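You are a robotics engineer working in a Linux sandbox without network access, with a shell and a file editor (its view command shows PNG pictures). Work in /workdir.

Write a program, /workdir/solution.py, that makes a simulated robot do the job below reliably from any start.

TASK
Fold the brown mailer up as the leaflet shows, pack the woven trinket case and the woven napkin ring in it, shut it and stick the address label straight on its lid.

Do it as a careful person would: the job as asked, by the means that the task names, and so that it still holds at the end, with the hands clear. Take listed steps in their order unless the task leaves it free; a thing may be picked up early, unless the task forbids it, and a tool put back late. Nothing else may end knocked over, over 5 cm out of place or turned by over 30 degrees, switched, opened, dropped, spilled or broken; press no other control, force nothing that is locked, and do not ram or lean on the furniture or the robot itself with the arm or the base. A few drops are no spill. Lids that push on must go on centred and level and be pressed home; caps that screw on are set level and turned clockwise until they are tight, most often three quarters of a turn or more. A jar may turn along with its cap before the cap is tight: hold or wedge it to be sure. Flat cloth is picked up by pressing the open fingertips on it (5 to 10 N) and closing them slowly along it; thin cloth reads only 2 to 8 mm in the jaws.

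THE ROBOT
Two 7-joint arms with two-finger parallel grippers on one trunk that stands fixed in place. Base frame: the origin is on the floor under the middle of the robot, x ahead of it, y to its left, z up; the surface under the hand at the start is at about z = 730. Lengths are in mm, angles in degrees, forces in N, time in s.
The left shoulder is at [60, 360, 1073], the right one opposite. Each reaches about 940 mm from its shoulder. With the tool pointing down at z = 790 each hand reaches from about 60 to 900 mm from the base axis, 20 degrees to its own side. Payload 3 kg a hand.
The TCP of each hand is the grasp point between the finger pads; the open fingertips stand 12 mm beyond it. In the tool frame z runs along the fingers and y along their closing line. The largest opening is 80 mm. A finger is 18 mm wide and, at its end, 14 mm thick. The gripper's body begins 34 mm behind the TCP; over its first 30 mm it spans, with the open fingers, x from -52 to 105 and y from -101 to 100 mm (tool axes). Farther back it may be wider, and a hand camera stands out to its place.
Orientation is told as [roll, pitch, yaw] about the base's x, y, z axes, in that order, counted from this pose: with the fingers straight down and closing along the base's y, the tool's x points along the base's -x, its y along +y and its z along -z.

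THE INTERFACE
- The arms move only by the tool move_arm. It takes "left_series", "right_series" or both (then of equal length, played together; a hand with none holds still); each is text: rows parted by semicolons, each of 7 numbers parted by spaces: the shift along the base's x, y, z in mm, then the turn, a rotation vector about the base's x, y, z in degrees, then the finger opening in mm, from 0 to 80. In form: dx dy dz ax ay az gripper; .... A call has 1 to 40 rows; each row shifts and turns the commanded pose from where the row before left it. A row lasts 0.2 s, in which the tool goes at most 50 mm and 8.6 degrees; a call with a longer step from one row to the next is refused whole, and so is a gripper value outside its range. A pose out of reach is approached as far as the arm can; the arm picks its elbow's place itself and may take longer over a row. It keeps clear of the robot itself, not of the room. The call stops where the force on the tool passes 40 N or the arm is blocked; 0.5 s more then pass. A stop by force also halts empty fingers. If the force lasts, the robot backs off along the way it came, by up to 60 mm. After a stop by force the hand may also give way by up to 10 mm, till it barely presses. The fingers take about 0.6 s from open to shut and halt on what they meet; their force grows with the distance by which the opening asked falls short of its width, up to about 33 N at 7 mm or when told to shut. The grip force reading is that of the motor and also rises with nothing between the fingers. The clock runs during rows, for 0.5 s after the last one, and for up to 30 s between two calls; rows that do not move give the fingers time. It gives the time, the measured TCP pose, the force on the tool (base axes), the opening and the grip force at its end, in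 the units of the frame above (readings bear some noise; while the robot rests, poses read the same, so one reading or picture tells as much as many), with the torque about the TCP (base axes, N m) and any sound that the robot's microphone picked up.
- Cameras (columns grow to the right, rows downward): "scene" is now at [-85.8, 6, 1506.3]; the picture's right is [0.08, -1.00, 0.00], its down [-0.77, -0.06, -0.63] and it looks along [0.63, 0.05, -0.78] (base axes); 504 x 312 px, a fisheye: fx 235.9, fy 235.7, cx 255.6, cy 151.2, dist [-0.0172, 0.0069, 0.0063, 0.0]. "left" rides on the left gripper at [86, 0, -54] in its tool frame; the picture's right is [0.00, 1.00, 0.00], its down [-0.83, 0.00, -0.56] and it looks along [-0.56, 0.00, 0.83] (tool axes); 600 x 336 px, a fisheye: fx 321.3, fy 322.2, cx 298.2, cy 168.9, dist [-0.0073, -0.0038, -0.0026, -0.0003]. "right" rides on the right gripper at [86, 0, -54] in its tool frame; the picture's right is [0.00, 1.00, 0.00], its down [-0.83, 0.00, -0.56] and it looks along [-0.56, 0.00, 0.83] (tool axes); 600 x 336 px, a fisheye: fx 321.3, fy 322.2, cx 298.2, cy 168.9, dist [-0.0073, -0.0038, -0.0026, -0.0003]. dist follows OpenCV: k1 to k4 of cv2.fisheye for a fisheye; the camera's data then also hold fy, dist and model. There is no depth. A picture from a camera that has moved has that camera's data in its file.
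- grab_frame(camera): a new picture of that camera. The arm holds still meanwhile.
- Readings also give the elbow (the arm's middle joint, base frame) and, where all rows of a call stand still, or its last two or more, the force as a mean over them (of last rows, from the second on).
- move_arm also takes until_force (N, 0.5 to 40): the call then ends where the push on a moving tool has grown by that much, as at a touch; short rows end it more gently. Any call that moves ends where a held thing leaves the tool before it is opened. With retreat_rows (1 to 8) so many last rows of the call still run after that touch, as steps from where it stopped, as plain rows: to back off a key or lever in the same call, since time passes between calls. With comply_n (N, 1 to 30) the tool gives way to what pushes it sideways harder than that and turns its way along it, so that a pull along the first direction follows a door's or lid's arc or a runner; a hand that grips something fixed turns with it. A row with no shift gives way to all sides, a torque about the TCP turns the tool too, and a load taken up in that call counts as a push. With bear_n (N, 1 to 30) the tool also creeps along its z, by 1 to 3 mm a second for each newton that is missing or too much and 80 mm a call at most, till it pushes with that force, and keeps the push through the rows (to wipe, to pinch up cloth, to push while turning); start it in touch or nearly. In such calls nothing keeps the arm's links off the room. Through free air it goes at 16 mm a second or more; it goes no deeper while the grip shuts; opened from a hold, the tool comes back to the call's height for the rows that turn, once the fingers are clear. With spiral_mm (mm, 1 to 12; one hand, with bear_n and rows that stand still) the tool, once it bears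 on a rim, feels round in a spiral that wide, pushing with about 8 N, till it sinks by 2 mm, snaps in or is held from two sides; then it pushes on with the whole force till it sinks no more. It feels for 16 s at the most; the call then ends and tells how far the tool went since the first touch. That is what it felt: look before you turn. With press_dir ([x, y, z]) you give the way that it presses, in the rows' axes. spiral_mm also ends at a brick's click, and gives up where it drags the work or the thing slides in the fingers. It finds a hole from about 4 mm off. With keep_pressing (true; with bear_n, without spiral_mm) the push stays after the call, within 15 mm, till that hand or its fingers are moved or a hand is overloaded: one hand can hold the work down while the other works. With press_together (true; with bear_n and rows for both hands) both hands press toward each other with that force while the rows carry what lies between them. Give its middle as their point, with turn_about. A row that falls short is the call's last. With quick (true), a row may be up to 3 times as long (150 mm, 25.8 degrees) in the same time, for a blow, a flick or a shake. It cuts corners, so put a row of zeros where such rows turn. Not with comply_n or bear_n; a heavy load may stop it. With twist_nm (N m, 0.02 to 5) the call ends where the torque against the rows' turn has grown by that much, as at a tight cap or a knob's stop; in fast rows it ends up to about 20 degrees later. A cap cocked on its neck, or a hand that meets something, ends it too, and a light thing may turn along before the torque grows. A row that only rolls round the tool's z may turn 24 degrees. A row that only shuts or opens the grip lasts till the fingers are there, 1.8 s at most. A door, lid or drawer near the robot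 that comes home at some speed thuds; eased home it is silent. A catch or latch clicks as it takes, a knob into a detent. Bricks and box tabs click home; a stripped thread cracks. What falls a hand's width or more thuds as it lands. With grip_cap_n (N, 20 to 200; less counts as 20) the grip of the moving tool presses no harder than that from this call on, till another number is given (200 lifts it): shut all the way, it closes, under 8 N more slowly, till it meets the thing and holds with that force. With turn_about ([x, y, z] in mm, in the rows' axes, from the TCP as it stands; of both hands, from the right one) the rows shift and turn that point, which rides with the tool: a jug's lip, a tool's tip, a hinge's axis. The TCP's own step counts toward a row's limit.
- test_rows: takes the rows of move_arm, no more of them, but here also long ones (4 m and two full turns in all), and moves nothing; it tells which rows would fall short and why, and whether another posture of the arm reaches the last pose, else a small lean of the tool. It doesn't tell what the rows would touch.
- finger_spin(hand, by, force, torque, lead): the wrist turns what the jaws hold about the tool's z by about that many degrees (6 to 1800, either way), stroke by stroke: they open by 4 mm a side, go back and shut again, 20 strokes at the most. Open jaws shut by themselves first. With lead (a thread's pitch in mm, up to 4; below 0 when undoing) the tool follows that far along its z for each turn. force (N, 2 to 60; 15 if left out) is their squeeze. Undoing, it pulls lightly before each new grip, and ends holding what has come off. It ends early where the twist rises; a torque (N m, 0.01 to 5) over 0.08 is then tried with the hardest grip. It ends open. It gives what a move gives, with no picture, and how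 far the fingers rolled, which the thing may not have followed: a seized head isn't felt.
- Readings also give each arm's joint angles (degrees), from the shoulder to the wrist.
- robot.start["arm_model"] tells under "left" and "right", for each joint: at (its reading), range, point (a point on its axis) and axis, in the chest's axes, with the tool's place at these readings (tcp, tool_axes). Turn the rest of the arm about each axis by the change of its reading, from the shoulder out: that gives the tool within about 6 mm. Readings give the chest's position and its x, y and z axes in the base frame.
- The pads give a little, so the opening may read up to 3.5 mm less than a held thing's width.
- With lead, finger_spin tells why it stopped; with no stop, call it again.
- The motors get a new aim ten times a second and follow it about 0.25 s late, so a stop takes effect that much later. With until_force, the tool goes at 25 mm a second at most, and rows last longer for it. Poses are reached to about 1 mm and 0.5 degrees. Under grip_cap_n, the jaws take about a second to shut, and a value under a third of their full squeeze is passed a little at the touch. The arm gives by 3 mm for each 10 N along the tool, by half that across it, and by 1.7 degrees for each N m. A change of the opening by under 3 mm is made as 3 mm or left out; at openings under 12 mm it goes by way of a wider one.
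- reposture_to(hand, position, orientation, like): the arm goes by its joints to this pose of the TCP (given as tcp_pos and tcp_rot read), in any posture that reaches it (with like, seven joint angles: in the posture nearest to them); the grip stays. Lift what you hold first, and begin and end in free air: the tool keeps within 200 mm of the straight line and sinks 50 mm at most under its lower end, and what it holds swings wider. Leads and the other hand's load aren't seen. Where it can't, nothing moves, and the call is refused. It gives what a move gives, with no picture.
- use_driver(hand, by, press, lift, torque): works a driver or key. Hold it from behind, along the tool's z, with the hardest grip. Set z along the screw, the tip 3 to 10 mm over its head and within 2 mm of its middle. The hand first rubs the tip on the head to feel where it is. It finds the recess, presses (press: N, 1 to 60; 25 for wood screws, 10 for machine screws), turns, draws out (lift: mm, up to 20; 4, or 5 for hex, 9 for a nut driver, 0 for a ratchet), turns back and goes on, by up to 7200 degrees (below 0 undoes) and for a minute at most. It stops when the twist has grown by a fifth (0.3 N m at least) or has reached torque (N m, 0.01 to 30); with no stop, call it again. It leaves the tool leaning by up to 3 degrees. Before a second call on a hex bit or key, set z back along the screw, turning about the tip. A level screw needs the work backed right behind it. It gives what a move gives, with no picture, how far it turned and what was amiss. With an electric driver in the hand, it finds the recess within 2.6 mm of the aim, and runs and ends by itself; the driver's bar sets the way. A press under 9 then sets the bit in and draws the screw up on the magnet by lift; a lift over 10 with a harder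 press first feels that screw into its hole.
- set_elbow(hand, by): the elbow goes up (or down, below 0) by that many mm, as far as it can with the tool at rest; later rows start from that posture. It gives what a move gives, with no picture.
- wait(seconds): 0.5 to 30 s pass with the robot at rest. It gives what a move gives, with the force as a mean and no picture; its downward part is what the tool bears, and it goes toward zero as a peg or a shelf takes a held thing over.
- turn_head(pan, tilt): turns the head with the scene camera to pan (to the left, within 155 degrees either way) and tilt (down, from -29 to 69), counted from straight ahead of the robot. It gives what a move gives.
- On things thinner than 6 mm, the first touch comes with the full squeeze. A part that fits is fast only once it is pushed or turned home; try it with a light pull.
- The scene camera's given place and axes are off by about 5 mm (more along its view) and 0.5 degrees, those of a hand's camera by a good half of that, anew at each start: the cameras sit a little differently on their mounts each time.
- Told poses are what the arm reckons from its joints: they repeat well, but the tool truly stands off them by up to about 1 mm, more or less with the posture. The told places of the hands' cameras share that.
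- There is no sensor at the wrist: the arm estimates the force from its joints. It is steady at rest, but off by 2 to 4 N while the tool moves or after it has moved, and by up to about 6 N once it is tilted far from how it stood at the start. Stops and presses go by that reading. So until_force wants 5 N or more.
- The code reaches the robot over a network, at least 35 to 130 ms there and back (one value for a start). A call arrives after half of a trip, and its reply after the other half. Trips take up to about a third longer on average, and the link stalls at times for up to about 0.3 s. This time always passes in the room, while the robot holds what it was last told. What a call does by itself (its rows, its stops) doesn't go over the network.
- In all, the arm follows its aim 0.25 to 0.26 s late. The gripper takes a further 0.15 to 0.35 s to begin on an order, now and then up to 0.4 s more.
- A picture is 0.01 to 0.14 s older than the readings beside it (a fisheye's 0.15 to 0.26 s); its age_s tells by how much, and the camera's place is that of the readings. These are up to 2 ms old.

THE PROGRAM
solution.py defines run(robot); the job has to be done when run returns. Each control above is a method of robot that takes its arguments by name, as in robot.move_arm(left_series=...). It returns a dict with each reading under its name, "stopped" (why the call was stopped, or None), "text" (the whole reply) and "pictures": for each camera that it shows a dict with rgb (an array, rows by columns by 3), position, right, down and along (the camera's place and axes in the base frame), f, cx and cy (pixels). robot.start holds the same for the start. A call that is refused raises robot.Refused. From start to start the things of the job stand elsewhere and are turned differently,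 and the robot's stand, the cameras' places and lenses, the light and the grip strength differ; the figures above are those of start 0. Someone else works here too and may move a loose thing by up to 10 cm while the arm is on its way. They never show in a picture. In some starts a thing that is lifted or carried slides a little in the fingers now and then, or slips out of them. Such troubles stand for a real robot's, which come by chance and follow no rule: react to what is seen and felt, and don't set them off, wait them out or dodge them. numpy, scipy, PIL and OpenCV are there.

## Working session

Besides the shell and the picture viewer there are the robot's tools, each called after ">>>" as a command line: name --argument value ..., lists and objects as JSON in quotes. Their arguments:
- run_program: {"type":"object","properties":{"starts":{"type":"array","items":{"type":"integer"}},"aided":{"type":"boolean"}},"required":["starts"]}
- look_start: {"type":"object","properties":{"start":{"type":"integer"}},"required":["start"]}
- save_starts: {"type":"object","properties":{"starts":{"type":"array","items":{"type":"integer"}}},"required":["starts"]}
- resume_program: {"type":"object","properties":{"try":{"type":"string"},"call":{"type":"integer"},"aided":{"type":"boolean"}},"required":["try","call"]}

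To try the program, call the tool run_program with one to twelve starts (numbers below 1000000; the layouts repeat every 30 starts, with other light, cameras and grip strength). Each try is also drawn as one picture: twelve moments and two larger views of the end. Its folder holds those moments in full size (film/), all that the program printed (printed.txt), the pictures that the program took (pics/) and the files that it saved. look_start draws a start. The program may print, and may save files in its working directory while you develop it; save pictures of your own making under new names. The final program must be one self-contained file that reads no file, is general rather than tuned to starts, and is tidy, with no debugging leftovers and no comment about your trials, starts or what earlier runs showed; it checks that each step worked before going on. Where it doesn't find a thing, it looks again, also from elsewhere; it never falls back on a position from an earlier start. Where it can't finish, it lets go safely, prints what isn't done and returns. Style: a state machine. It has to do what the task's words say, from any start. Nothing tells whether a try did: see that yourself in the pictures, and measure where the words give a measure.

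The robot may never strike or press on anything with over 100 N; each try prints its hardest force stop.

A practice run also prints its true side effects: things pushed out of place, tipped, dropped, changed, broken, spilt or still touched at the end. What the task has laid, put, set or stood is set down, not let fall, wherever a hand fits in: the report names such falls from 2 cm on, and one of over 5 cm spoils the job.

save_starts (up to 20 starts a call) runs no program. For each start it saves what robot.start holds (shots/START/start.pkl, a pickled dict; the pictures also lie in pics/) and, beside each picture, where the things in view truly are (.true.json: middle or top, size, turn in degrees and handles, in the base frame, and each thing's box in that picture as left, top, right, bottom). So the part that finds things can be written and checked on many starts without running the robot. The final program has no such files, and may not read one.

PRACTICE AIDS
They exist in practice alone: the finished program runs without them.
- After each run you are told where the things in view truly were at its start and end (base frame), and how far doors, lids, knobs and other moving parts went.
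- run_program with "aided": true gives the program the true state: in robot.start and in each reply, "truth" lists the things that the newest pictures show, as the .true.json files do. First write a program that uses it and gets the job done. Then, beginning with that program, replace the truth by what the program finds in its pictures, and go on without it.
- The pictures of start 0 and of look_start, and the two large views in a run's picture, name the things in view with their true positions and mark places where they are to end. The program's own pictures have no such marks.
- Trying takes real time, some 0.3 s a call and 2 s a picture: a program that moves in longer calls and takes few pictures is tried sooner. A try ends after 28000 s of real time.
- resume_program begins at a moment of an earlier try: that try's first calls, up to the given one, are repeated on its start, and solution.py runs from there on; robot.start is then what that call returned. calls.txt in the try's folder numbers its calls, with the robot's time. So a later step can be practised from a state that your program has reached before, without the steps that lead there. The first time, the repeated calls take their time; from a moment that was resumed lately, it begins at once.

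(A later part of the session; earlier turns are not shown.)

```bash
cd /workdir/fin; cat p6.py
```

```text
# ---------------------------------------------------------------- the job

SKIM = 1.2                  # fingertips this high over the table meet the edge of the card
CARRIER = -1                # the left hand carries the things
GRIP_W = 10.0               # the fingertips' height over the foot of a thing in them
WRIST_OUT = -15.0           # this roll keeps the holder's wrist out of the other hand's way
PACK_V = -8.0
IN_MAILER = vec(85, 50)
TRAY_PLAY = 20, 10          # so far off its place, in mm and degrees, the tray is left be
SHUT_FIT = 0.62             # a lid that gapes leaves fewer of the box's edges in place
ONE_WALL, TWO_WALLS, WING_AND_LID = (1.5, 4.5), (7.5, 11.5), (4.2, 8.0)     # jaw readings
EAR_SPOTS = grid((120, 126, 132), (-56, 62), (30, 38, 46))
BESIDE_PARCEL = np.vstack([grid(np.arange(-70, 71, 10), (-66, -78), [50]),
                           grid((-112, 112), np.arange(-40, 41, 10), [50])])


def check(holds, complaint):
    if not holds:
        raise Trouble(complaint)


def within(value, limits):
    return limits[0] <= value <= limits[1]


def around(place, reach):
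    return [np.arange(-reach, reach + 0.5) + middle for middle in place]


class Job:
    """The state machine. Each state is a method that checks its work and names the next."""

    STEPS = {"finding the things": ("survey", "calibrate"),
             "folding the mailer up": ("find_blank", "make_room", "bring_to_brink", "raise_walls",
                                       "right_ears", "left_ears", "left_wall", "right_wall"),
             "packing": ("pack",),
             "shutting the lid": ("fold_lid", "shut_lid", "retake_lid"),
             "sticking the label on": ("take_label", "stick_label")}
    AFTER_TROUBLE = {"make_room": "find_blank", "bring_to_brink": "find_blank",
                     "raise_walls": "find_blank", "shut_lid": "retake_lid"}
    TRIES = 5
    VISITS = 14

    def __init__(self, robot):
        self.arms = Arms(robot)
        self.mounts = {}
        self.table = self.mailer = self.brink = self.work = self.shutting = None
        self.holder = None      # the side of the hand that holds the front wall
        self.carried = None
        self.swing = 0

    def run(self, state="survey"):
        visits, failures = Counter(), Counter()
        while state and visits[state] < self.VISITS:
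            visits[state] += 1
            try:
                state = getattr(self, state)()
            except Trouble as trouble:
                print(f"{state}: {trouble}")
                failures[state] += 1
                if failures[state] >= self.TRIES:
                    break
                self.withdraw(*(side for side in HAND if side != self.holder))
                state = self.AFTER_TROUBLE.get(state, state)
        self.withdraw(*HAND)
        with contextlib.suppress(Trouble):
            self.arms.rest(*HAND)
        undone = list(itertools.dropwhile(lambda step: state not in self.STEPS[step], self.STEPS))
        print("Not done: " + ", ".join(undone) if undone else "The mailer is packed and labelled.")

    def withdraw(self, *sides):
        """Set down what is carried, ease the jaws open and rise."""
        arms = self.arms
        for side in sides:
            with contextlib.suppress(Trouble):
                if self.carried and side == CARRIER:
                    self.carried = None
                    arms.feel_down(side, GRIP_W - 5)
                if arms.gap(side) > 1:
                    arms.go(side, Pose(gap=min(80, arms.gap(side) + 15)))
                arms.rise(side)

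    # ------------------------------------------------------------ looking

    def look(self, *cameras):
        self.arms.call("wait", seconds=0.5)
        return [Shot(camera, self.arms.call("grab_frame", camera=camera)["pictures"][camera],
                     self.mounts.get(camera)) for camera in cameras]

    def views(self):
        """Pictures of the whole table, from one place after another."""
        self.arms.rest(*HAND)
        for pan, tilt in ((0, 52), (25, 52), (-25, 52), (0, 35)):
            self.arms.call("turn_head", pan=pan, tilt=tilt)
            yield from self.look("scene")
        yield from self.look(LEFT, RIGHT)

    def seek(self, name, finder, *shots):
        """What a finder makes of the shots at hand or, failing that, of new views."""
        for shot in itertools.chain(shots, self.views()):
            found = finder(shot)
            if found is not None:
                return found
        raise Trouble(f"the {name} is nowhere to be seen")

    def whole_table(self, cell):
        return (np.arange(self.table.edge - 10, self.table.edge + 520, cell),
                np.arange(-640, 640, cell))

    def seek_mailer(self, shape, *shots):
        def finder(shot):
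            frame, quality = fit([shot], shape, search(shot, shape, guesses))
            return frame if quality > GOOD_FIT else None

        if shape is BLANK:
            guesses = [Frame(self.table.edge + 220, y, yaw).moved(0, -50)
                       for y in (-80, 80) for yaw in range(0, 360, 24)]
        else:
            guesses = [self.mailer.moved(*move) for move in grid((-80, 0, 80), (-60, 60), (-20, 20))]
        self.mailer = self.seek("mailer", finder, *shots)

    def seek_thing(self, thing, *shots):
        self.table.things[thing] = self.seek(
            thing.name, lambda shot: find_thing(shot, thing, *self.whole_table(2.0)), *shots)

    def seek_label(self, *shots):
        self.table.label = self.seek(
            "label", lambda shot: fit_label(shot, *self.whole_table(4.0)), *shots)

    def sight_mailer(self, shape, shots, least=GOOD_FIT):
        """Find the mailer anew in close shots. Tells whether it was there."""
        frame, quality = fit_together(shots, shape, self.mailer)
        if quality < least:
            guesses = [self.mailer.moved(turn=turn) for turn in (0, -20, 20)]
            frame, quality = fit_together(shots, shape, search(shots[0], shape, guesses))
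        if quality >= least:
            self.mailer = frame
        return quality >= least

    def locate(self, shape, goals):
        """Find the mailer from the given poses, again if it has moved far. Gives the shots."""
        for _ in range(3):
            self.arms.frame = expected = self.mailer
            self.arms.travel(goals)
            shots = self.look(*(HAND[side] for side in goals))
            if not self.sight_mailer(shape, shots):
                self.seek_mailer(shape)
            elif self.mailer.near(expected, 30, 12):
                self.arms.frame = self.mailer
                return shots
        raise Trouble("the mailer can't be made out")

    def locate_held(self, side):
        """Find the held mailer by the flap on the free hand's side. Gives the shot."""
        self.arms.frame = self.mailer
        self.arms.untwist(-side, WRIST_OUT, stride=10, joint=FOREARM)
        for dv in (0, -30):
            self.arms.go(side, sided(side, shifted(OVER_FLAP, 0, dv, 0)))
            shots = self.look(HAND[side])
            frame, quality = fit(shots, RAISED[side], self.mailer, slack=(5, 3, 2))
            if quality >= GOOD_FIT:
                self.arms.frame = self.mailer = frame
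                return shots[0]
        raise Trouble("the side flap can't be made out")

    def survey(self):
        scene = next(self.views())
        edge = self.seek("table's edge", lambda shot: front_edge(
            shot, np.arange(195, 560, 2.0), np.arange(-380, 380, 4.0),
            colour_mask(shot.rgb, "brown")), scene)
        self.table = Table(edge, left_end(scene, edge))
        self.seek_mailer(BLANK, scene)
        self.table.leaflet = find_leaflet(scene, edge, self.mailer)
        for thing in THINGS:
            self.seek_thing(thing, scene)
        self.seek_label(scene)
        return "calibrate"

    def calibrate(self):
        """Learn how the hands' cameras sit, from opposite views of the blank."""
        self.arms.frame = ROOM
        u, v, _ = ROOM.to_local(self.mailer.moved(0, 60).origin)
        shots = []
        for way in (1, -1):
            self.arms.travel({side: Pose(vec(u + 160 * side, max(v + 110 * way, 430), 246),
                                         upright(90 * way), 80) for side in HAND})
            shots += self.look(LEFT, RIGHT)
        fits = [fit(pair, BLANK, self.mailer, calibrate=True) for pair in (shots[::2], shots[1::2])]
        if min(quality for _, quality in fits) < GOOD_FIT:
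            self.seek_mailer(BLANK)
            raise Trouble("the blank isn't where it was")
        self.mailer = fits[0][0]
        self.mounts = {shot.camera: shot.mount for shot in shots}
        self.refine_table(shots)
        self.work = self.table.work_place()
        self.brink = self.table.brink_place(self.mailer, self.work)
        self.shutting = self.table.shutting_place(self.work)
        return "make_room"

    def refine_table(self, shots):
        """The hands' cameras see the edge and the label more truly than the head does."""
        table = self.table
        edges = [front_edge(shot, np.arange(-34, 35, 2.0) + table.edge, np.arange(-380, 380, 4.0),
                            shot.silhouette(BLANK, self.mailer)) for shot in shots]
        edges = [edge for edge in edges if edge is not None]
        if edges:
            table.edge = float(np.median(edges))
        label, quality = max((fit([shot], LABEL, table.label, channel=brightness)
                              for shot in shots), key=lambda found: found[1])
        if quality >= GOOD_LABEL:
            table.label = label

    # ------------------------------------------------------------ carrying

    def pick(self, thing, tray=None):
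        """Find a thing from close by, grip it and lift it. Leaves the arms in its frame."""
        arms, table = self.arms, self.table
        for _ in range(3):
            expected = table.things[thing]
            camera = table.grip_camera(thing, tray)
            arms.frame = Frame(*expected, SQUARE)
            arms.travel({CARRIER: grip_pose(thing, (0, 0, 100), camera, thing.opening)})
            place = find_thing(*self.look(HAND[CARRIER]), thing, *around(expected, 130))
            if place is None:
                self.seek_thing(thing)
                continue
            table.things[thing] = place
            if np.linalg.norm(place - expected) < 20:
                break
        else:
            raise Trouble(f"the {thing.name} can't be made out")
        check(not tray or tray.near(table.tray_place(tray, thing), *TRAY_PLAY),
              f"the {thing.name} lies behind the lid")
        arms.frame = Frame(*place, SQUARE)
        arms.go(CARRIER, *(grip_pose(thing, (0, 0, w), camera) for w in (70, 32)))
        check(arms.feel_down(CARRIER, GRIP_W) is None, f"the fingers met the {thing.name}")
        arms.go(CARRIER, Pose(gap=0))
        check(within(arms.gap(CARRIER), thing.held), f"the jaws missed the {thing.name}")
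        self.carried = thing
        self.carry(grip_pose(thing, (0, 0, GRIP_W + 30), camera), step=15)

    def carry(self, *poses, step=30):
        thing = self.carried
        self.arms.go(CARRIER, *poses, step=step)
        if not within(self.arms.gap(CARRIER), thing.held):
            self.carried = None
            self.table.things[thing] = self.arms.measured(CARRIER).at[:2]
            raise Trouble(f"the {thing.name} slipped out")

    def set_down(self, floor):
        """Lower what is carried till it stands at the given height, and let it go."""
        arms, thing = self.arms, self.carried
        height = arms.feel_down(CARRIER, floor + GRIP_W - 6)
        if height is None or height > floor + GRIP_W + 10:
            arms.shift(CARRIER, 0, 0, 60, step=15)
            raise Trouble(f"the {thing.name} found no footing")
        self.carried = None
        self.table.things[thing] = arms.frame.to_base(arms.point(CARRIER, thing_part(thing)))[:2]
        arms.go(CARRIER, Pose(gap=max(13, arms.gap(CARRIER) + 7)))
        arms.let_up(CARRIER, 0, 0, 24)
        arms.shift(CARRIER, 0, 0, 60)

    def find_blank(self):
        """See anew where the blank and the things about it are."""
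        scene = next(self.views())
        self.seek_mailer(BLANK, scene)
        for thing in THINGS:
            self.seek_thing(thing, scene)
        return "make_room"

    def make_room(self):
        """Move the things that lie where the blank or the hands will pass."""
        table = self.table
        busy = table.busy(self.mailer, self.brink, self.work)
        for thing in table.in_the_way(busy):
            parking = Frame(*table.parking_place(thing, busy), SQUARE)
            self.pick(thing)
            self.arms.frame = parking
            self.carry(grip_pose(thing, (0, 0, GRIP_W + 30)))
            self.carry(grip_pose(thing, (0, 0, GRIP_W + 14)))
            self.set_down(0)
        return "bring_to_brink"

    # ------------------------------------------------------------ folding

    def bring_to_brink(self):
        """Slide the blank, caged between the fingers, till it stands out over the edge."""
        arms = self.arms
        frames, holds = self.table.stroke(self.mailer, self.brink)
        print("   holds", holds, len(frames))  # DEV

        def cage(*stations):
            return {side: Leg([nook_pose(frame, *holds[side], slack, height)
                               for frame, slack, height in stations]) for side in HAND}

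        arms.frame, expected = ROOM, self.mailer
        arms.travel({side: leg.poses[0] for side, leg in cage((expected, 12, 150)).items()}, 162)
        if not self.sight_mailer(BLANK, self.look(LEFT, RIGHT)):
            return "find_blank"
        if not self.mailer.near(expected, 15, 6):
            return "make_room"
        arms.move(cage(*[(self.mailer, 12, w) for w in (100, 50, 20, 9)]))
        closing = [(self.mailer, *station) for station in (
            (12, 4), (11, 2.2), (10, SKIM), (8, SKIM), (4, SKIM), (1.5, SKIM))]
        stations = closing + [(frame, 1.5, SKIM) for frame in frames]
        self.mailer = stations[arms.skim(cage(*stations))][0]
        arms.move(cage((self.mailer, 5, 4), (self.mailer, 10, 30), (self.mailer, 10, 150)))
        if not self.sight_mailer(BLANK, self.look(LEFT, RIGHT)):
            return "find_blank"
        return "raise_walls" if self.table.at_brink(self.mailer, self.brink) else "make_room"

    def raise_walls(self):
        """Pin the back wall, lift the front edge till the floor stands, and crease both."""
        arms = self.arms
        arms.frame = expected = self.mailer
        roll = np.interp(self.mailer.x, (306, 318), (12, 18))
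        over_edge = pose((LIFT_U, -70, 90), lift_pose(0, LIFT_REACH, roll).axes, 80)
        arms.travel({-1: sided(-1, over_edge), 1: pin_pose(90)}, 162, twist=20)
        check(self.sight_mailer(BLANK, self.look(LEFT, RIGHT)), "the blank can't be made out")
        if not self.mailer.near(expected, 6, 3):
            return "make_room"
        arms.frame = self.mailer
        arms.move({-1: Leg([sided(-1, lift_pose(0, 169, roll))], 25), 1: Leg([pin_pose(8)], 25)})
        check(arms.go(1, pin_pose(-5), until_force=6), "the back wall wasn't felt")
        arms.bear(1, 18, 1.2, keep_pressing=True)
        touched = arms.go(-1, sided(-1, lift_pose(0, 153, roll)), step=3, until_force=5)
        ahead = arms.point(-1, (0, 0, 0))[1] - lift_pose(0, LIFT_REACH, roll).at[1]
        check(touched and abs(ahead) < 4.5, "the front edge wasn't felt")
        arms.frame = self.mailer = self.mailer.moved(0, ahead / 2)
        arms.play(-1, stand_floor_up(roll))
        check(within(arms.gap(-1), ONE_WALL), "the front wall isn't in the jaws")
        self.holder = -1
        arms.let_up(1, 0, 15, 20)
        arms.go(1, shifted(pin_pose(150), 60, 40, 0), ASIDE)
        standing, nearer = arms.aimed(-1), self.mailer.x - max(FAR, self.table.edge - 25)
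        if nearer > 0 and not arms.reaches(-1, crease_walls(143)):
            arms.frame = self.mailer = self.mailer.moved(0, -nearer)
            arms.go(-1, standing, step=15)
        bend = next((bend for bend in (143, 137, 131) if arms.reaches(-1, crease_walls(bend))), 125)
        print("   bend", bend)  # DEV
        arms.play(-1, crease_walls(bend))
        held = sided(-1, hold_pose(LIFT_U, 42.5))
        arms.go(-1, held, step=3)
        arms.frame = self.mailer = self.work
        arms.go(-1, held, step=15)
        arms.untwist(-1, WRIST_OUT, stride=10, joint=FOREARM)
        arms.go(-1, sided(-1, hold_pose(LIFT_U, 39)))
        check(within(arms.gap(-1), ONE_WALL), "the front wall slipped out")
        return "right_ears"

    def hold_front_wall(self, side, depth=39, gap=40, tip=4):
        """Let a hand take the front wall and bear lightly on it; the other lets go."""
        arms = self.arms
        if self.holder != side:
            arms.go(side, sided(side, hold_pose(150, 160, gap)))
            arms.untwist(side, 20)
            arms.make_way(side, take_front_wall(depth, gap, tip))
            arms.play(side, take_front_wall(depth, gap, tip))
            check(within(arms.gap(side), ONE_WALL), "the front wall isn't in the jaws")
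            arms.shift(side, 0, 0, -2.5)
            self.let_go()
            self.holder = side

    def let_go(self):
        if self.holder:
            self.arms.go(self.holder, Pose(gap=40))
            self.arms.shift(self.holder, 12 * self.holder, 0, 70)
            self.holder = None

    def fold_ears(self, side):
        """The holder bears hard meanwhile, or the mailer would turn in its jaws."""
        arms = self.arms
        self.hold_front_wall(-side)
        self.locate_held(side)
        *folding, leaving = fold_back_ear()
        arms.limber(side, fold_back_ear() + fold_front_ear())
        dip = np.clip(GIVE * (18 - arms.reading(-side, "wrist_force")[2]), 0.5, 4.5)
        arms.shift(-side, 0, 0, -dip)
        try:
            arms.play(side, folding)
            stayed = within(arms.gap(-side), ONE_WALL)
            print("   holder", arms.gap(-side), arms.reading(-side, "wrist_force"), arms.reading(-side, "torque"))  # DEV
            arms.play(side, [leaving, *fold_front_ear()])
        finally:
            arms.shift(-side, 0, 0, dip)
        check(stayed, "the mailer gave way")
        standing_out = brown_share(self.locate_held(side), EAR_SPOTS * (side, 1, 1),
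                                   RAISED[side], self.mailer)
        check(standing_out < 0.3, "an ear still stands out")

    def right_ears(self):
        self.fold_ears(1)
        return "left_ears"

    def left_ears(self):
        self.fold_ears(-1)
        self.arms.play(-1, straighten_back_wall())
        return "left_wall"

    def wedge_under_flap(self, side):
        """The holder tips the mailer so that the other hand gets its fingertips under the flap."""
        arms, held = self.arms, self.arms.aimed(-side)
        pivot = -side * SIDE_HINGE * U
        turns = [rot(V, -side * angle) for angle in np.linspace(0, 9, 7)]
        tipped = [Pose(pivot + turn @ (held.at - pivot), turn @ held.axes) for turn in turns]
        arms.go(side, sided(side, wedge_pose(250, 90)))
        arms.move({-side: Leg(tipped[1:]), side: Leg([sided(side, wedge_pose(230, 12))], 15)})
        arms.go(side, sided(side, wedge_pose(203, 12)), step=8)
        arms.go(-side, *tipped[-2::-1])

    def lock_wall(self, side):
        """Clamp the double wall and press it down till its tabs click into the floor.

        Only a light squeeze both holds the tabs over their slots and lets them slide in.
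        """
        arms = self.arms
        clicks = arms.clicks
        arms.play(side, [Leg([clamp_pose(19, 0, 86)] * 5)])
        for _ in range(3):
            outer = 95.7 - arms.gap(side) / 2
            arms.play(side, [Leg([clamp_pose(w, 0, outer) for w in np.linspace(19, 21.5, 6)])])
            if arms.gap(side) < TWO_WALLS[1]:
                break
        check(within(arms.gap(side), TWO_WALLS), "the inner wall isn't folded in")
        for gap in (7.5, 7, 8, 6.5, 7.5, 8.5):
            arms.play(side, [Leg([clamp_pose(20, 18)] * 3 + [clamp_pose(16, 18)])])
            arms.bear(side, 20, 1.2)
            arms.bear(side, 5, 1.2)
            arms.move({side: dwell(1.4, gap)})
            for _ in range(4):
                if arms.clicks == clicks:
                    arms.bear(side, 29, 1.6)
            arms.bear(side, 29, 1.6)
            arms.bear(side, 28, 2.4, gap=13)
            arms.go(side, Pose(gap=18))
            arms.let_up(side, 0, 0, 12)
            if arms.clicks > clicks:
                break
        arms.go(side, Pose(gap=30))
        arms.shift(side, 0, 0, 70)
        return arms.clicks > clicks

    def fold_side_wall(self, side):
        arms = self.arms
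        self.hold_front_wall(-side)
        self.locate_held(side)
        arms.limber(side, raise_flap() + roll_flap_over())
        self.wedge_under_flap(side)
        arms.play(side, raise_flap() + roll_flap_over())
        check(self.lock_wall(side), "the side wall's tabs didn't click")

    def left_wall(self):
        self.fold_side_wall(-1)
        return "right_wall"

    def right_wall(self):
        self.fold_side_wall(1)
        self.let_go()
        self.arms.rest(1)
        return "pack"

    # ------------------------------------------------------------ packing and shutting

    def pack(self):
        """Look into the mailer and put in the first thing that isn't there."""
        arms = self.arms
        shot, = self.locate(TRAY, {CARRIER: OVER_TRAY})
        missing = [thing for thing in THINGS if not self.lies_in_mailer(thing, shot)]
        place = self.table.tray_place(self.mailer, missing[0]) if missing else self.shutting
        if not self.mailer.near(place, *TRAY_PLAY):
            self.slide_tray(place)
            return "pack"
        if not missing:
            return "fold_lid"
        thing = missing[0]
        self.pick(thing, self.mailer)
        arms.frame = self.mailer
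        over_spot = grip_pose(thing, (thing.spot, -25, 80))
        self.carry(*approach_tray(thing, arms.aimed(CARRIER)), over_spot)
        expected = self.mailer
        check(self.sight_mailer(TRAY, self.look(HAND[CARRIER]))
              and self.mailer.near(expected, 110, 30), "the mailer isn't where it was")
        arms.frame = self.mailer
        self.carry(*(grip_pose(thing, (thing.spot, PACK_V, w)) for w in (80, 45)), step=15)
        self.set_down(CARD)
        return "pack"

    def slide_tray(self, place):
        arms = self.arms
        self.hold_front_wall(-1, depth=46, gap=20, tip=0)
        try:
            arms.shift(-1, 0, 0, 3)
            held = arms.aimed(-1)
            arms.frame = self.mailer = place
            arms.go(-1, held, step=12)
        finally:
            self.let_go()

    def lies_in_mailer(self, thing, shot):
        place = find_thing(shot, thing, *around(self.mailer.origin[:2], 110), base=CARD)
        return place is not None and (abs(self.mailer.to_local((*place, 0))[:2]) < IN_MAILER).all()

    def follow_tray(self):
        """The right hand watches from aside how the mailer slides; it tells u only roughly."""
        frame, quality = fit(self.look(RIGHT), TRAY, self.mailer, slack=(5, 8, 2))
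        du, dv, turn = self.mailer.offset(frame)
        if quality >= GOOD_FIT:
            self.arms.frame = self.mailer = self.mailer.moved(du - np.clip(du, -3, 3), dv, turn)

    def fold_lid(self):
        """Fold the wings and the tuck flap in, and swing the lid half way down."""
        arms = self.arms
        arms.frame = self.mailer
        arms.travel({1: ASIDE}, twist=-5)
        self.hold_front_wall(-1, depth=46, gap=20, tip=0)
        arms.play(1, fold_wing())
        check(within(arms.gap(1), WING_AND_LID), "the right wing isn't in the jaws")
        arms.shift(1, 0, 0, -2)
        self.let_go()
        arms.shift(-1, -110, 0, 70)
        arms.play(-1, fold_wing())
        check(within(arms.gap(-1), WING_AND_LID), "the left wing isn't in the jaws")
        arms.play(-1, leave_wing() + fold_tuck())
        arms.play(1, leave_wing() + square_wing() + [Leg([ASIDE])])
        self.follow_tray()
        arms.play(-1, wedge_upright_lid())
        for first, last in ((4, 13), (13, 22), (22, 32), (32, 43), (43, 55)):
            self.follow_tray()
            arms.play(-1, swing_lid(first, last))
        return "shut_lid"

    def shut_lid(self):
        arms = self.arms
        self.follow_tray()
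        arms.play(-1, tuck_lid_in() + leave_lid())
        arms.travel({-1: OVER_PARCEL})
        shots = self.look(LEFT)
        check(self.sight_mailer(PARCEL, shots, SHUT_FIT)
              and brown_share(*shots, BESIDE_PARCEL, PARCEL, self.mailer) < 0.15,
              "the lid doesn't lie shut")
        return "take_label"

    def retake_lid(self):
        self.arms.frame = self.mailer
        self.arms.travel({-1: sided(-1, ASIDE), 1: ASIDE})
        self.sight_mailer(TRAY, self.look(LEFT, RIGHT), least=0.4)
        self.arms.frame = self.mailer
        self.arms.play(-1, wedge_leaning_lid() + swing_lid(40, 55))
        return "shut_lid"

    # ------------------------------------------------------------ labelling

    def pose_for_label(self):
        """Put the right arm in a posture from which it can peel the label. Gives that motion."""
        arms, ways = self.arms, []
        for roll, swing, seed in itertools.product((48, 42, 36), (0, -20, 20), PEELING_POSTURES):
            legs = peel_label(roll, swing)
            angles, room = arms.joints_for(1, legs[0].poses[-1], seed)
            ways.append((min(room, 12) + roll - abs(swing) / 10 - seed[2] / 15, swing, legs, angles))
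        for _, self.swing, legs, angles in sorted(ways, key=lambda way: -way[0])[:8]:
            first = legs[0].poses[0]
            print("   way", _, self.swing, angles)  # DEV
            with contextlib.suppress(Trouble):
                arms.reposture(1, first, arms.joints_for(1, first, angles)[0])
                if arms.reaches(1, legs):
                    return legs
        raise Trouble("the label is out of reach")

    def take_label(self):
        arms, table = self.arms, self.table
        arms.frame = self.mailer
        arms.travel({-1: sided(-1, ASIDE)})
        for _ in range(3):
            arms.frame = expected = table.label
            arms.travel({1: OVER_LABEL})
            label = fit_label(*self.look(RIGHT), *around(expected.origin[:2], 170))
            if label is None:
                self.seek_label()
                continue
            table.label = label
            if label.near(expected, 25, 12):
                break
        else:
            raise Trouble("the label can't be made out")
        arms.frame = table.label
        arms.play(1, self.pose_for_label())
        check(within(arms.gap(1), (0.15, 1.5)), "the label isn't in the jaws")
        return "stick_label"

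    def bring_label(self, goal):
        """Change to a posture for laying it. Where the joints find no way, start from nearer."""
        arms = self.arms
        start = arms.aimed(1).at
        for share in (0, 0.3, 0.6, 1):
            with contextlib.suppress(Trouble):
                arms.go(1, Pose(start + share * (goal.at - start) + (30 + 40 * share) * W))
            with contextlib.suppress(Trouble):
                return arms.reposture(1, goal, arms.joints_for(1, goal, LAYING_POSTURE)[0])
        return arms.go(1, goal)

    def stick_label(self):
        """Lay the label's far end on the lid, hold it there, let the near end go and dab it on."""
        arms = self.arms
        self.locate(PARCEL, {-1: OVER_PARCEL})
        waiting = shifted(presser_pose(110, 170), -145, 0, 0)
        arms.travel({-1: waiting}, 200)
        self.bring_label(shifted(label_pose(40, self.swing), 0, 0, 90))
        arms.play(1, lay_label(self.swing))
        arms.go(-1, presser_pose(90, 88), presser_pose(36, 68))
        arms.go(-1, presser_pose(36, 60), step=4)
        arms.bear(-1, 8, 1, keep_pressing=True)
        arms.play(1, release_label(self.swing))
        arms.let_up(-1, 0, 4, 16)
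        arms.go(-1, presser_pose(60, 110), waiting)
        arms.shift(1, 170, 30, 80)
        for dabbing in dab_label():
            arms.go(-1, *dabbing[:2])
            arms.go(-1, *dabbing[2:], until_force=12)
        arms.shift(-1, 0, 0, 20, step=8)
        shots = self.locate(PARCEL, {-1: OVER_PARCEL})
        spot = self.mailer.moved(*LABEL_SPOT)
        label, quality = fit(shots, STUCK_LABEL, spot, channel=brightness)
        if quality < GOOD_FIT or not label.near(spot, 20, 10):
            print("stick_label: the label isn't seen on its spot")
            return "take_label"
        return None


def run(robot):
    Job(robot).run()
```

```bash
cd /workdir/fin; cat p4.py; cat t_dls.py; cat t_dls2.py; cat ed.py; cat mk; cat S
```

```text
# ---------------------------------------------------------------- motions
# Written for the right hand in the mailer's frame; the left hand plays their mirror images.

LIFT_U = 68.0               # where along its length the front wall is lifted
LIFT_REACH = 160.4          # from the back hinge to the front edge
PIN_AXES = upright(72, 26, 50)
TUCK_HINGE = vec(10, LID_V, 158)
WING_AXES = rot(W, 3) @ upright(0, 58)
LABEL_SPOT = vec(25, 3.7)
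ASIDE = pose((260, 20, 190), upright(0, 15))
OVER_TRAY = Pose(vec(0, -20, 240), upright(-90), 80)
OVER_PARCEL = Pose(vec(0, -30, 200), upright(-90), 80)
OVER_LABEL = Pose(vec(60, 0, 215), upright(), 40)
OVER_FLAP = pose((200, -10, 180), upright(0, -8), 80)

# Pointing away from the robot takes a posture with the wrist turned over.
PEELING_POSTURES = vec(-15, 15, 25, 150, -130, 45, 55), vec(-100, 75, 55, 148, -140, 12, -45)
LAYING_POSTURE = vec(15, 45, 40, 118, -110, 58, 42)


def nook_pose(frame, corner, stance, slack, height):
    """Shut fingertips in an inner corner of the blank, told in the room's frame.

    stance is the camera's way and a lean away from it; leaning, only one edge comes down.
    """
    camera, lean = stance
    half_width = 3 if lean else 9
    turned = frame.axes.T @ ROOM.axes @ upright(camera)
    half_size = half_width * abs(turned[:, 0]) + 14 * abs(turned[:, 1])
    point = frame.to_base(vec(*corner, 0) * (NOOK + half_size + slack) + height * W)
    low_edge = ROOM.to_local(point) - half_width * upright(camera)[:, 0]
    return pose(low_edge, upright(camera, -lean, camera), 0, LOW_EDGE)


def pin_pose(height):
    """A corner of the shut fingertips over the back wall, to pin it to the table."""
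    return pose((40, 101, CARD + height), PIN_AXES, 0, (9, 0, TIP))


def raised(angle):
    return vec(0, -cos(angle), sin(angle))


def lift_pose(angle, reach, roll):
    """The near finger against the front edge while the floor swings about the back hinge."""
    axes = upright(0, np.interp(angle, (20, 75), (-8, 8)))
    edge = BACK_HINGE + LIFT_U * U + reach * raised(angle)
    return pose(edge, rot(U, roll) @ axes, 80, vec(0, 40, TIP) + 0.78 * roll * axes[2])


def swing_pose(angle, roll, depth=27, gap=0):
    """The front wall in the jaws, with the floor at an angle and the wall at roll from plumb."""
    hinge = BACK_HINGE + LIFT_U * U + 103 * raised(angle)
    return pose(hinge + depth * raised(90 - roll), rot(U, roll) @ upright(0, 10), gap)


def stand_floor_up(roll):
    angles = (0, 2, 4, 6, 9, 12, 16, 20, *range(25, 76, 5))
    return [Leg([lift_pose(angle, 158 if angle <= 30 else 159, roll) for angle in angles]),
            Leg([swing_pose(90, 0, gap=80)], 10, 5),
            Leg([Pose(gap=0)])]


def crease_walls(bend):
    """Bend the back crease well over, then lower the floor with the front wall kept plumb."""
    return [Leg([swing_pose(angle, 90 - angle, 26) for angle in np.linspace(95, bend, 11)]),
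            dwell(6),
            Leg([*(swing_pose(angle, 90 - angle) for angle in np.linspace(bend - 3, 95, 10)),
                 swing_pose(90, 0, 29), swing_pose(82, 8, 30), swing_pose(77, 13),
                 *(swing_pose(angle, angle / 5.5, 25.5) for angle in range(70, 4, -5))])]


def hold_pose(u, w, gap=None, tip=4):
    """The jaws astride the front wall, which they tip outward to make way for the ears."""
    roll = rot(U, tip)
    return Pose(FRONT_HINGE + roll @ (u, 0, w - 1.4), roll @ upright(0, 10), gap)


def take_front_wall(depth, gap, tip):
    return [Leg([hold_pose(130, 120, gap, tip), hold_pose(80, 95, gap, tip)]),
            Leg([hold_pose(70, depth, gap, tip)], 20),
            Leg([Pose(gap=0)])]


def fold_back_ear():
    """Sweep the ear in with the far finger, then push it well past square and hold it."""
    def sweep(angle, radius=33):
        axes = upright(np.interp(angle, (0, 50, 100), (0, -28, -45)), 36,
                       np.interp(angle, (25, 100), (0, -20)))
        point = (90 + radius * cos(angle), 57.7 - radius * sin(angle), 27)
        return pose(point, axes, 36, (0, -25, TIP))

    def poke(u, v, w=27):
        return pose((u, v, w), upright(-80, 12, -50), 0)

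    start = shifted(sweep(-30, 42), 0, 12, 0)
    return [Leg([shifted(start, 60, 0, 90), shifted(start, 45, 0, 10)]),
            Leg([start, sweep(-15, 36), *map(sweep, range(0, 91, 15)), sweep(100)], 10),
            Leg([sweep(70), sweep(40), shifted(sweep(40), 45, 0, 10), poke(165, 20, 32)]),
            Leg([poke(140, 20), poke(105, 18)], 12),
            Leg([poke(88, 22), poke(80, 28), poke(75, 34), poke(73, 39)], 6),
            dwell(6),
            Leg([poke(85, 24), poke(105, 18), poke(150, 18), poke(160, 0, 70)], 20)]


def fold_front_ear():
    def finger(u, v, w=26):
        return pose((u, v, w), upright(0, 20), 80, (0, -47, TIP))

    def sweep(angle):
        return finger(90 + 32 * cos(angle), -51.5 + 32 * sin(angle))

    return [Leg([finger(135, -70, 100), finger(128, -82, 70), finger(124, -82)]),
            Leg([*map(sweep, range(-40, 121, 20)), sweep(127), sweep(134)], 10),
            dwell(5),
            Leg([sweep(100), sweep(80), sweep(60), finger(135, -25, 30)], 15),
            Leg([finger(160, -25, 110)])]


def straighten_back_wall():
    """With the jaws astride the tuck flap, swing the back wall and lid past plumb."""
    def astride(angle, radius, u=50):
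        point = BACK_HINGE + (u, radius * cos(angle), radius * sin(angle))
        return pose(point, rot(U, (angle - 90) * 0.6) @ upright(), 76)

    return [Leg([astride(80, 200, 190), astride(72, 235, 150), astride(68, 235)]),
            Leg([astride(68, 174)], 25),
            Leg([astride(angle, 174) for angle in (80, 90, 98, 105)]),
            Leg([astride(85, 174), astride(82, 235), astride(82, 235, 190)])]


def wedge_pose(u, w):
    """The upper edge of the shut fingertips, in line with the side flap."""
    return pose((u, -15, w), upright(0, 25), 0, LOW_EDGE)


def raise_flap():
    arc = ((10, 104), (20, 100), (35, 97), (50, 95), (65, 95), (78, 95), (86, 95))
    return [Leg([wedge_pose(SIDE_HINGE + r * cos(a), 1.4 + r * sin(a)) for a, r in arc], 10),
            Leg([wedge_pose(170, 105), wedge_pose(220, 120)])]


def roll_flap_over():
    """Stand the outer wall up and roll the inner wall over the ears, with the inner finger."""
    def finger(u, w, gap=50):
        return pose((u, -10, w), upright(-90), gap, (0, gap / 2, TIP))

    return [Leg([finger(235, 110), finger(230, 50), finger(205, 50)]),
            Leg([finger(180, 55), finger(160, 70), finger(138, 86), finger(115, 95)], 10),
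            Leg([finger(95, 98), finger(75, 92)], 8),
            Leg([finger(60, 80, 70), finger(52, 64, 70)], 8),
            Leg([finger(49, 50, 70), finger(50, 35, 66)], 5),
            Leg([finger(56, 26, 56), finger(66, 22, 38)], 5),
            Leg([finger(76, 20, 22)], 5)]


def clamp_pose(w, gap, u=89.9):
    """The jaws astride a double side wall."""
    return pose((u, -10, w), upright(-90), gap)


def thing_part(thing):
    """Where a gripped thing's middle is in the tool's axes, level with the fingertips."""
    return vec(0, -thing.grip, TIP)


def grip_pose(thing, point, camera=-90, gap=None):
    return pose(point, upright(camera), gap, thing_part(thing))


def approach_tray(thing, start):
    """A low way for a carried thing to the mailer's left front, and up over its wall."""
    u, v, _ = start.at
    return [Pose(vec(min(u, -250), v, start.at[2])), grip_pose(thing, (-250, -60, 40)),
            grip_pose(thing, (-190, -60, 80))]


def wing_pose(gap, u=58, v=55, w=95):
    """The far finger behind the upright lid, the near one before its wing."""
    return pose((u, v - max(gap, 6) / 2, w), WING_AXES, gap)


def fold_wing():
    def sweep(angle, radius=34):
        point = (82 + radius * cos(angle), LID_V - radius * sin(angle),
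                 np.interp(angle, (30, 100), (106, 100)))
        return pose(point, WING_AXES, 40, (0, 27, TIP))

    start = sweep(-32, 40)
    return [Leg([shifted(start, 70, 0, 60)._replace(axes=upright(0, 30)),
                 shifted(start, 50, 0, 10), start]),
            Leg([*map(sweep, range(-15, 106, 15)), sweep(118)], 10),
            Leg([wing_pose(0)] * 5)]


def leave_wing():
    return [Leg([wing_pose(15, v=58), wing_pose(25, v=62), wing_pose(32, v=62),
                 wing_pose(32, 62, 60), wing_pose(32, 75, 60, 99), wing_pose(32, 110, 60, 105),
                 wing_pose(32, 150, 60, 135)], 15)]


def square_wing():
    """Pull a wing that was long held shut back to square."""
    def hook(u, v, w=108):
        return pose((u, v, w), upright(-45, 45, -45), 50, (0, 25, TIP))

    return [Leg([hook(125, -21, 130), hook(85, -18)]),
            Leg([hook(62, -12), hook(57, 3.5), hook(58, 13.5)], 12),
            Leg([hook(69, 13.5)], 4),
            Leg([hook(67, 1.5), hook(80, -16, 115), hook(160, -26, 150)], 20)]


def lid_pose(angle, roll, gap, depth=0):
    """The far finger on the back of the lid, which is swung forward by angle."""
    point = vec(TUCK_HINGE[0], LID_V, LID_W - depth) + rot(U, angle) @ (0, 1.4, 67.7)
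    return pose(point, rot(U, roll) @ upright(), gap, (0, -gap / 2, TIP))


def fold_tuck():
    """Sweep the tuck flap forward and end with it and the lid wedged between the fingers."""
    def finger(angle, radius, roll=0, gap=44, thickness=14):
        point = TUCK_HINGE + rot(U, angle) @ (0, 1.4, radius)
        return pose(point, rot(U, roll) @ upright(), gap, (0, gap / 2 + thickness, TIP))

    start = finger(-25, 44)
    wedging = ((90, 28, 0, 44), (93, 28, -7, 44), (96, 28, -14, 44), (99, 28, -21, 44),
               (102, 27, -28, 41), (105, 27, -35, 38), (107, 27, -40, 38))
    return [Leg([pose((190, 70, 200), upright(0, 15), 44), shifted(start, 120, 0, 20),
                 shifted(start, 0, 0, 10), start]),
            Leg([finger(angle, 42) for angle in (-10, 0, 10, 20, 30, 45, 60, 75, 90)], 8),
            Leg(gaps_early([finger(*values, 0) for values in wedging])
                + [lid_pose(0, -41, 37)] * 2)]


def wedge_upright_lid():
    return [Leg([lid_pose(0, -41, 34), lid_pose(2, -37, 31), *[lid_pose(4, -33, 31)] * 3])]


def wedge_leaning_lid():
    """Come down astride a lid that has sprung half open, and fold its tuck flap in again."""
    start = lid_pose(40, 0, 80)
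    closing = (70, 60, 52, 45, 39, 34, 31, 31)
    return [Leg([shifted(start, 0, 45, 110), shifted(start, 0, 45, 50)]),
            Leg([lid_pose(15, 0, 80), start], 4),
            Leg([lid_pose(40, 3, gap) for gap in closing for _ in range(2)])]


def swing_lid(first, last):
    """Slowly, for the mailer slides along if the crease is hurried."""
    return [Leg([lid_pose(angle, angle - 37, 31) for angle in np.linspace(first, last, 7)], 3)]


def tuck_lid_in():
    """Bring the tuck flap inside the front wall, let it go and press the lid home."""
    opening = ((31, 31), (27, 35), (23, 38), (18, 42), (14, 46), (10, 50), (6, 54), (3, 58),
               (0, 62), (0, 62))
    return [*swing_lid(55, 68),
            Leg(gaps_early([lid_pose(68 + 0.8 * i, *values) for i, values in enumerate(opening)])),
            Leg([lid_pose(angle, 0, 62, 1) for angle in range(76, 91, 2)]),
            Leg([lid_pose(90, 0, 62, 6)], 2),
            dwell(6)]


def leave_lid():
    """Forward and with wide jaws, so that a lid that springs up can't jam between them."""
    clear = shifted(lid_pose(90, 0, 80), 0, -12, 14)
    return [Leg([shifted(lid_pose(90, 0, 62), 0, 0, 6), clear], 3),
            Leg([shifted(clear, 0, -8, 100)], 10)]


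def peel_label(roll, swing):
    """In the label's frame: take its free end by its faces and draw it up off the feeder.

    The end sticks to the lower finger at once, so the closing jaws follow its arc.
    """
    def tips(v, w, gap=0):
        return pose((0, v, w), rot(U, roll) @ upright(0, swing), gap)

    closing = ((-22, 77, 27), (-22, 77, 27), (-23, 78, 20), (-24, 79, 20), (-25, 80, 13),
               (-26, 81, 13), (-26, 82, 0), (-25, 83.5, 0), (-24, 84.5, 0), (-24, 84.5, 0))
    return [Leg([tips(20, 190, 40), tips(-40, 100, 40)]),
            Leg([tips(-32, 80, 40), tips(-22, 77, 40)], 10),
            Leg([tips(*station) for station in closing]),
            Leg([tips(-22, 87), tips(-20, 92), tips(-14, 108)], 4),
            Leg([tips(-5, 125), tips(0, 160)], 8)]


def label_pose(height, swing, chord=60):
    """The label's held end at a height over the lid while its far end touches down."""
    v = LABEL_SPOT[1] + 33 - math.sqrt(chord ** 2 - height ** 2)
    return pose((LABEL_SPOT[0], v, 58 + height), rot(U, 48) @ upright(0, swing), 0)


def lay_label(swing):
    bending = ((40, 60), (33, 59.8), (26, 59.5), (19, 59), (13, 58.4))
    return [Leg([shifted(label_pose(40, swing), 0, 0, 20)]),
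            Leg([shifted(label_pose(42, swing), 0, 0, 2)], 8),
            Leg([label_pose(height, swing, chord) for height, chord in bending], 4)]


def release_label(swing):
    """Open only the upper finger, then draw the lower one out from under the glue."""
    held = label_pose(13, swing, 58.4)
    opening = [Pose(held.at - held.axes[:, 1] * gap / 2, gap=12) for gap in (2, 6, 10, 12, 12)]
    return [Leg(opening),
            Leg([shifted(opening[-1], 0, -6, 1), shifted(opening[-1], 0, -12, 2)], 2),
            Leg([shifted(opening[-1], 0, -30, 4)], 3),
            Leg([shifted(opening[-1], 0, -40, 30)], 30)]


def presser_pose(v, w):
    """The left hand's fingertips over the label's far end."""
    return pose((LABEL_SPOT[0], v, w), upright(90, 22, 90), 16, (9, 0, TIP))


def dab_label():
    """For the left hand: press the label on, spot by spot, from its far end to its near one."""
    def tips(v, w):
        return pose((LABEL_SPOT[0], LABEL_SPOT[1] + v, w), upright(90), 18)

    stations = ((60, 110), (28, 68), (9, 68), (-10, 68))
    return [[tips(*before), tips(v, 68), *(tips(v, w) for w in (64, 61, 58, 56, 56, 56))]
            for before, v in zip(stations, (28, 9, -10, -29))]
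exec(open('t_post.py').read().split("M={")[0])
def jac(m,j):
    pts=[vec(*p) for p in m['point']]; axs=[vec(*a) for a in m['axis']]; at,axes=vec(*m['tcp']),np.transpose(m['tool_axes'])
    for i in reversed(range(7)):
        t=rot(m['axis'][i],j[i]-m['at'][i]); p=vec(*m['point'][i])
        at,axes=t@(at-p)+p,t@axes
        for k in range(i+1,7): pts[k]=t@(pts[k]-p)+p; axs[k]=t@axs[k]
    J=np.array([[*np.cross(a,at-p)/1000,*a] for a,p in zip(axs,pts)]).T
    return at+(0,0,1073),axes,J
def follow(m,j,rows,W=np.ones(7),damp=1e-4,bias=0,rest=None):
    lo,hi=np.transpose(m['range']); j=vec(*j); out=[]
    for r in rows:
        for it in range(4):
            at,axes,J=jac(m,j); e=np.r_[(r.at-at)/1000,np.radians(turn_between(axes,r.axes))]
            Jp=(J*W).T@np.linalg.inv((J*W)@J.T+damp*np.eye(6))
            d=np.degrees(Jp@e)
            if bias and it==0: d+=(np.eye(7)-Jp@J)@(bias*((rest if rest is not None else (lo+hi)/2)-j))
            j=np.clip(j+d,lo,hi)
        out.append(j)
    return np.array(out)
if __name__=='__main__':
  m=S['arm_model']['right']
  cases=[(Frame(500.8,168.3,-89.9),[37,13,2,125,-9,48,-45],[[6,41,28,116,56,18,-118],[19,48,34,103,113,-6,-124],[31,51,12,86,164,-32,-140]]),
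   (Frame(441.6,78.1,-90),[29,-2,5,144,-9,42,-48],[[14,29,12,131,80,27,-141],[27,32,17,125,130,11,-134],[51,27,-8,140,58,3,-23],[61,31,-14,134,52,6,-11]])]
  for f,j0,obs in cases:
    for kw in (dict(),dict(damp=2.5e-3),dict(bias=0.02),dict(bias=0.1)):
        cur=placed(f,OVER_FLAP); j=j0; print(kw)
        for leg,o in zip(fold_back_ear(),obs):
            rows=in_rows(cur,leg._replace(poses=[placed(f,p) for p in leg.poses])); cur=rows[-1]
            j=follow(m,j,rows,**kw)[-1]; print('   ',j,o)
exec(open('t_dls.py').read().split("if __name__=='__main__':")[0])
import sys
def rows_of(f,side,start,legs,step=30,turn=8):
    cur=placed(f,sided(side,start)); return in_rows(cur,Leg([placed(f,sided(side,p)) for l in legs for p in l.poses],step,turn))
def start_j(m,f,side,p,tw):
    g=placed(f,sided(side,p)); seed=vec(20-tw,15,tw,135,0,40,-60); return solve_joints(m,Pose(g.at-(0,0,1073),g.axes),seed,2)[0]
M={'ears':(OVER_FLAP,fold_back_ear()+fold_front_ear()+[Leg([OVER_FLAP])]),
   'wall':(OVER_FLAP,[Leg([wedge_pose(250,90),wedge_pose(230,12),wedge_pose(203,12)])]+raise_flap()+roll_flap_over()+[Leg([clamp_pose(14,9),clamp_pose(90,9)])]),
   'str':(OVER_FLAP,straighten_back_wall()),
   'wingR':(ASIDE,fold_wing()+leave_wing()+square_wing()+[Leg([ASIDE])]),
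   'wingL':(hold_pose(190,180),fold_wing()+leave_wing()+fold_tuck()+wedge_upright_lid()+swing_lid(4,55)+tuck_lid_in()+leave_lid())}
if __name__=='__main__':
  for name,side in eval(sys.argv[1]):
    m=S['arm_model'][HAND[side]]; lo,hi=np.transpose(m['range']); print(name,side)
    for x,y in eval(sys.argv[2]):
        f=Frame(x,y,-90); rows=rows_of(f,side,*M[name]); out=[]
        for tw in eval(sys.argv[3]):
            Q=follow(m,start_j(m,f,side,M[name][0],tw),rows); mg=np.minimum(Q-lo,hi-Q).min(0); mg[5]=99
            out.append('%d: %3d/%3d(J%d)'%(tw,Q[:,5].min(),mg.min(),mg.argmin()+1))
        print('  ',x,y,' '.join(out))
def sub(f,*pairs):
    s=open(f).read()
    for a,b in zip(pairs[::2],pairs[1::2]):
        assert s.count(a)==1,(f,s.count(a),a)
        s=s.replace(a,b)
    open(f,'w').write(s)
#!/bin/bash
# mk [STOP] [STRICT] [RESUME]
cd /workdir/fin; cat p1.py p2.py p3.py p4.py p5.py p6.py > full.py
if [ "$1" == final ]; then grep -v "# DEV" full.py > ../solution.py; else
(cat full.py dev.py; echo "STOP='${1:-}'; STRICT=${2:-1}; RESUME='${3:+/workdir/runs/$3}'") > ../solution.py; fi
python3 -m pyflakes full.py 2>/dev/null; python3 -c "import ast;ast.parse(open('../solution.py').read())"
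#!/bin/bash
cd /workdir; date; for d in runs/$1_*; do echo "## $d"; grep -E "^(TROUBLE|END|[a-z_]+: |Not done|The mailer|Traceback)|leant|passed its limit|other arm" $d/log.txt | sed -E 's/ (back|front|[LR](back|front)Ear|[LR]outer|[LR]inner)=[0-9]+//g; s/ (leaflet|feeder)\[[^]]*\]//g; s/\(the readings.*//' | cut -c1-${2:-230}; done
```

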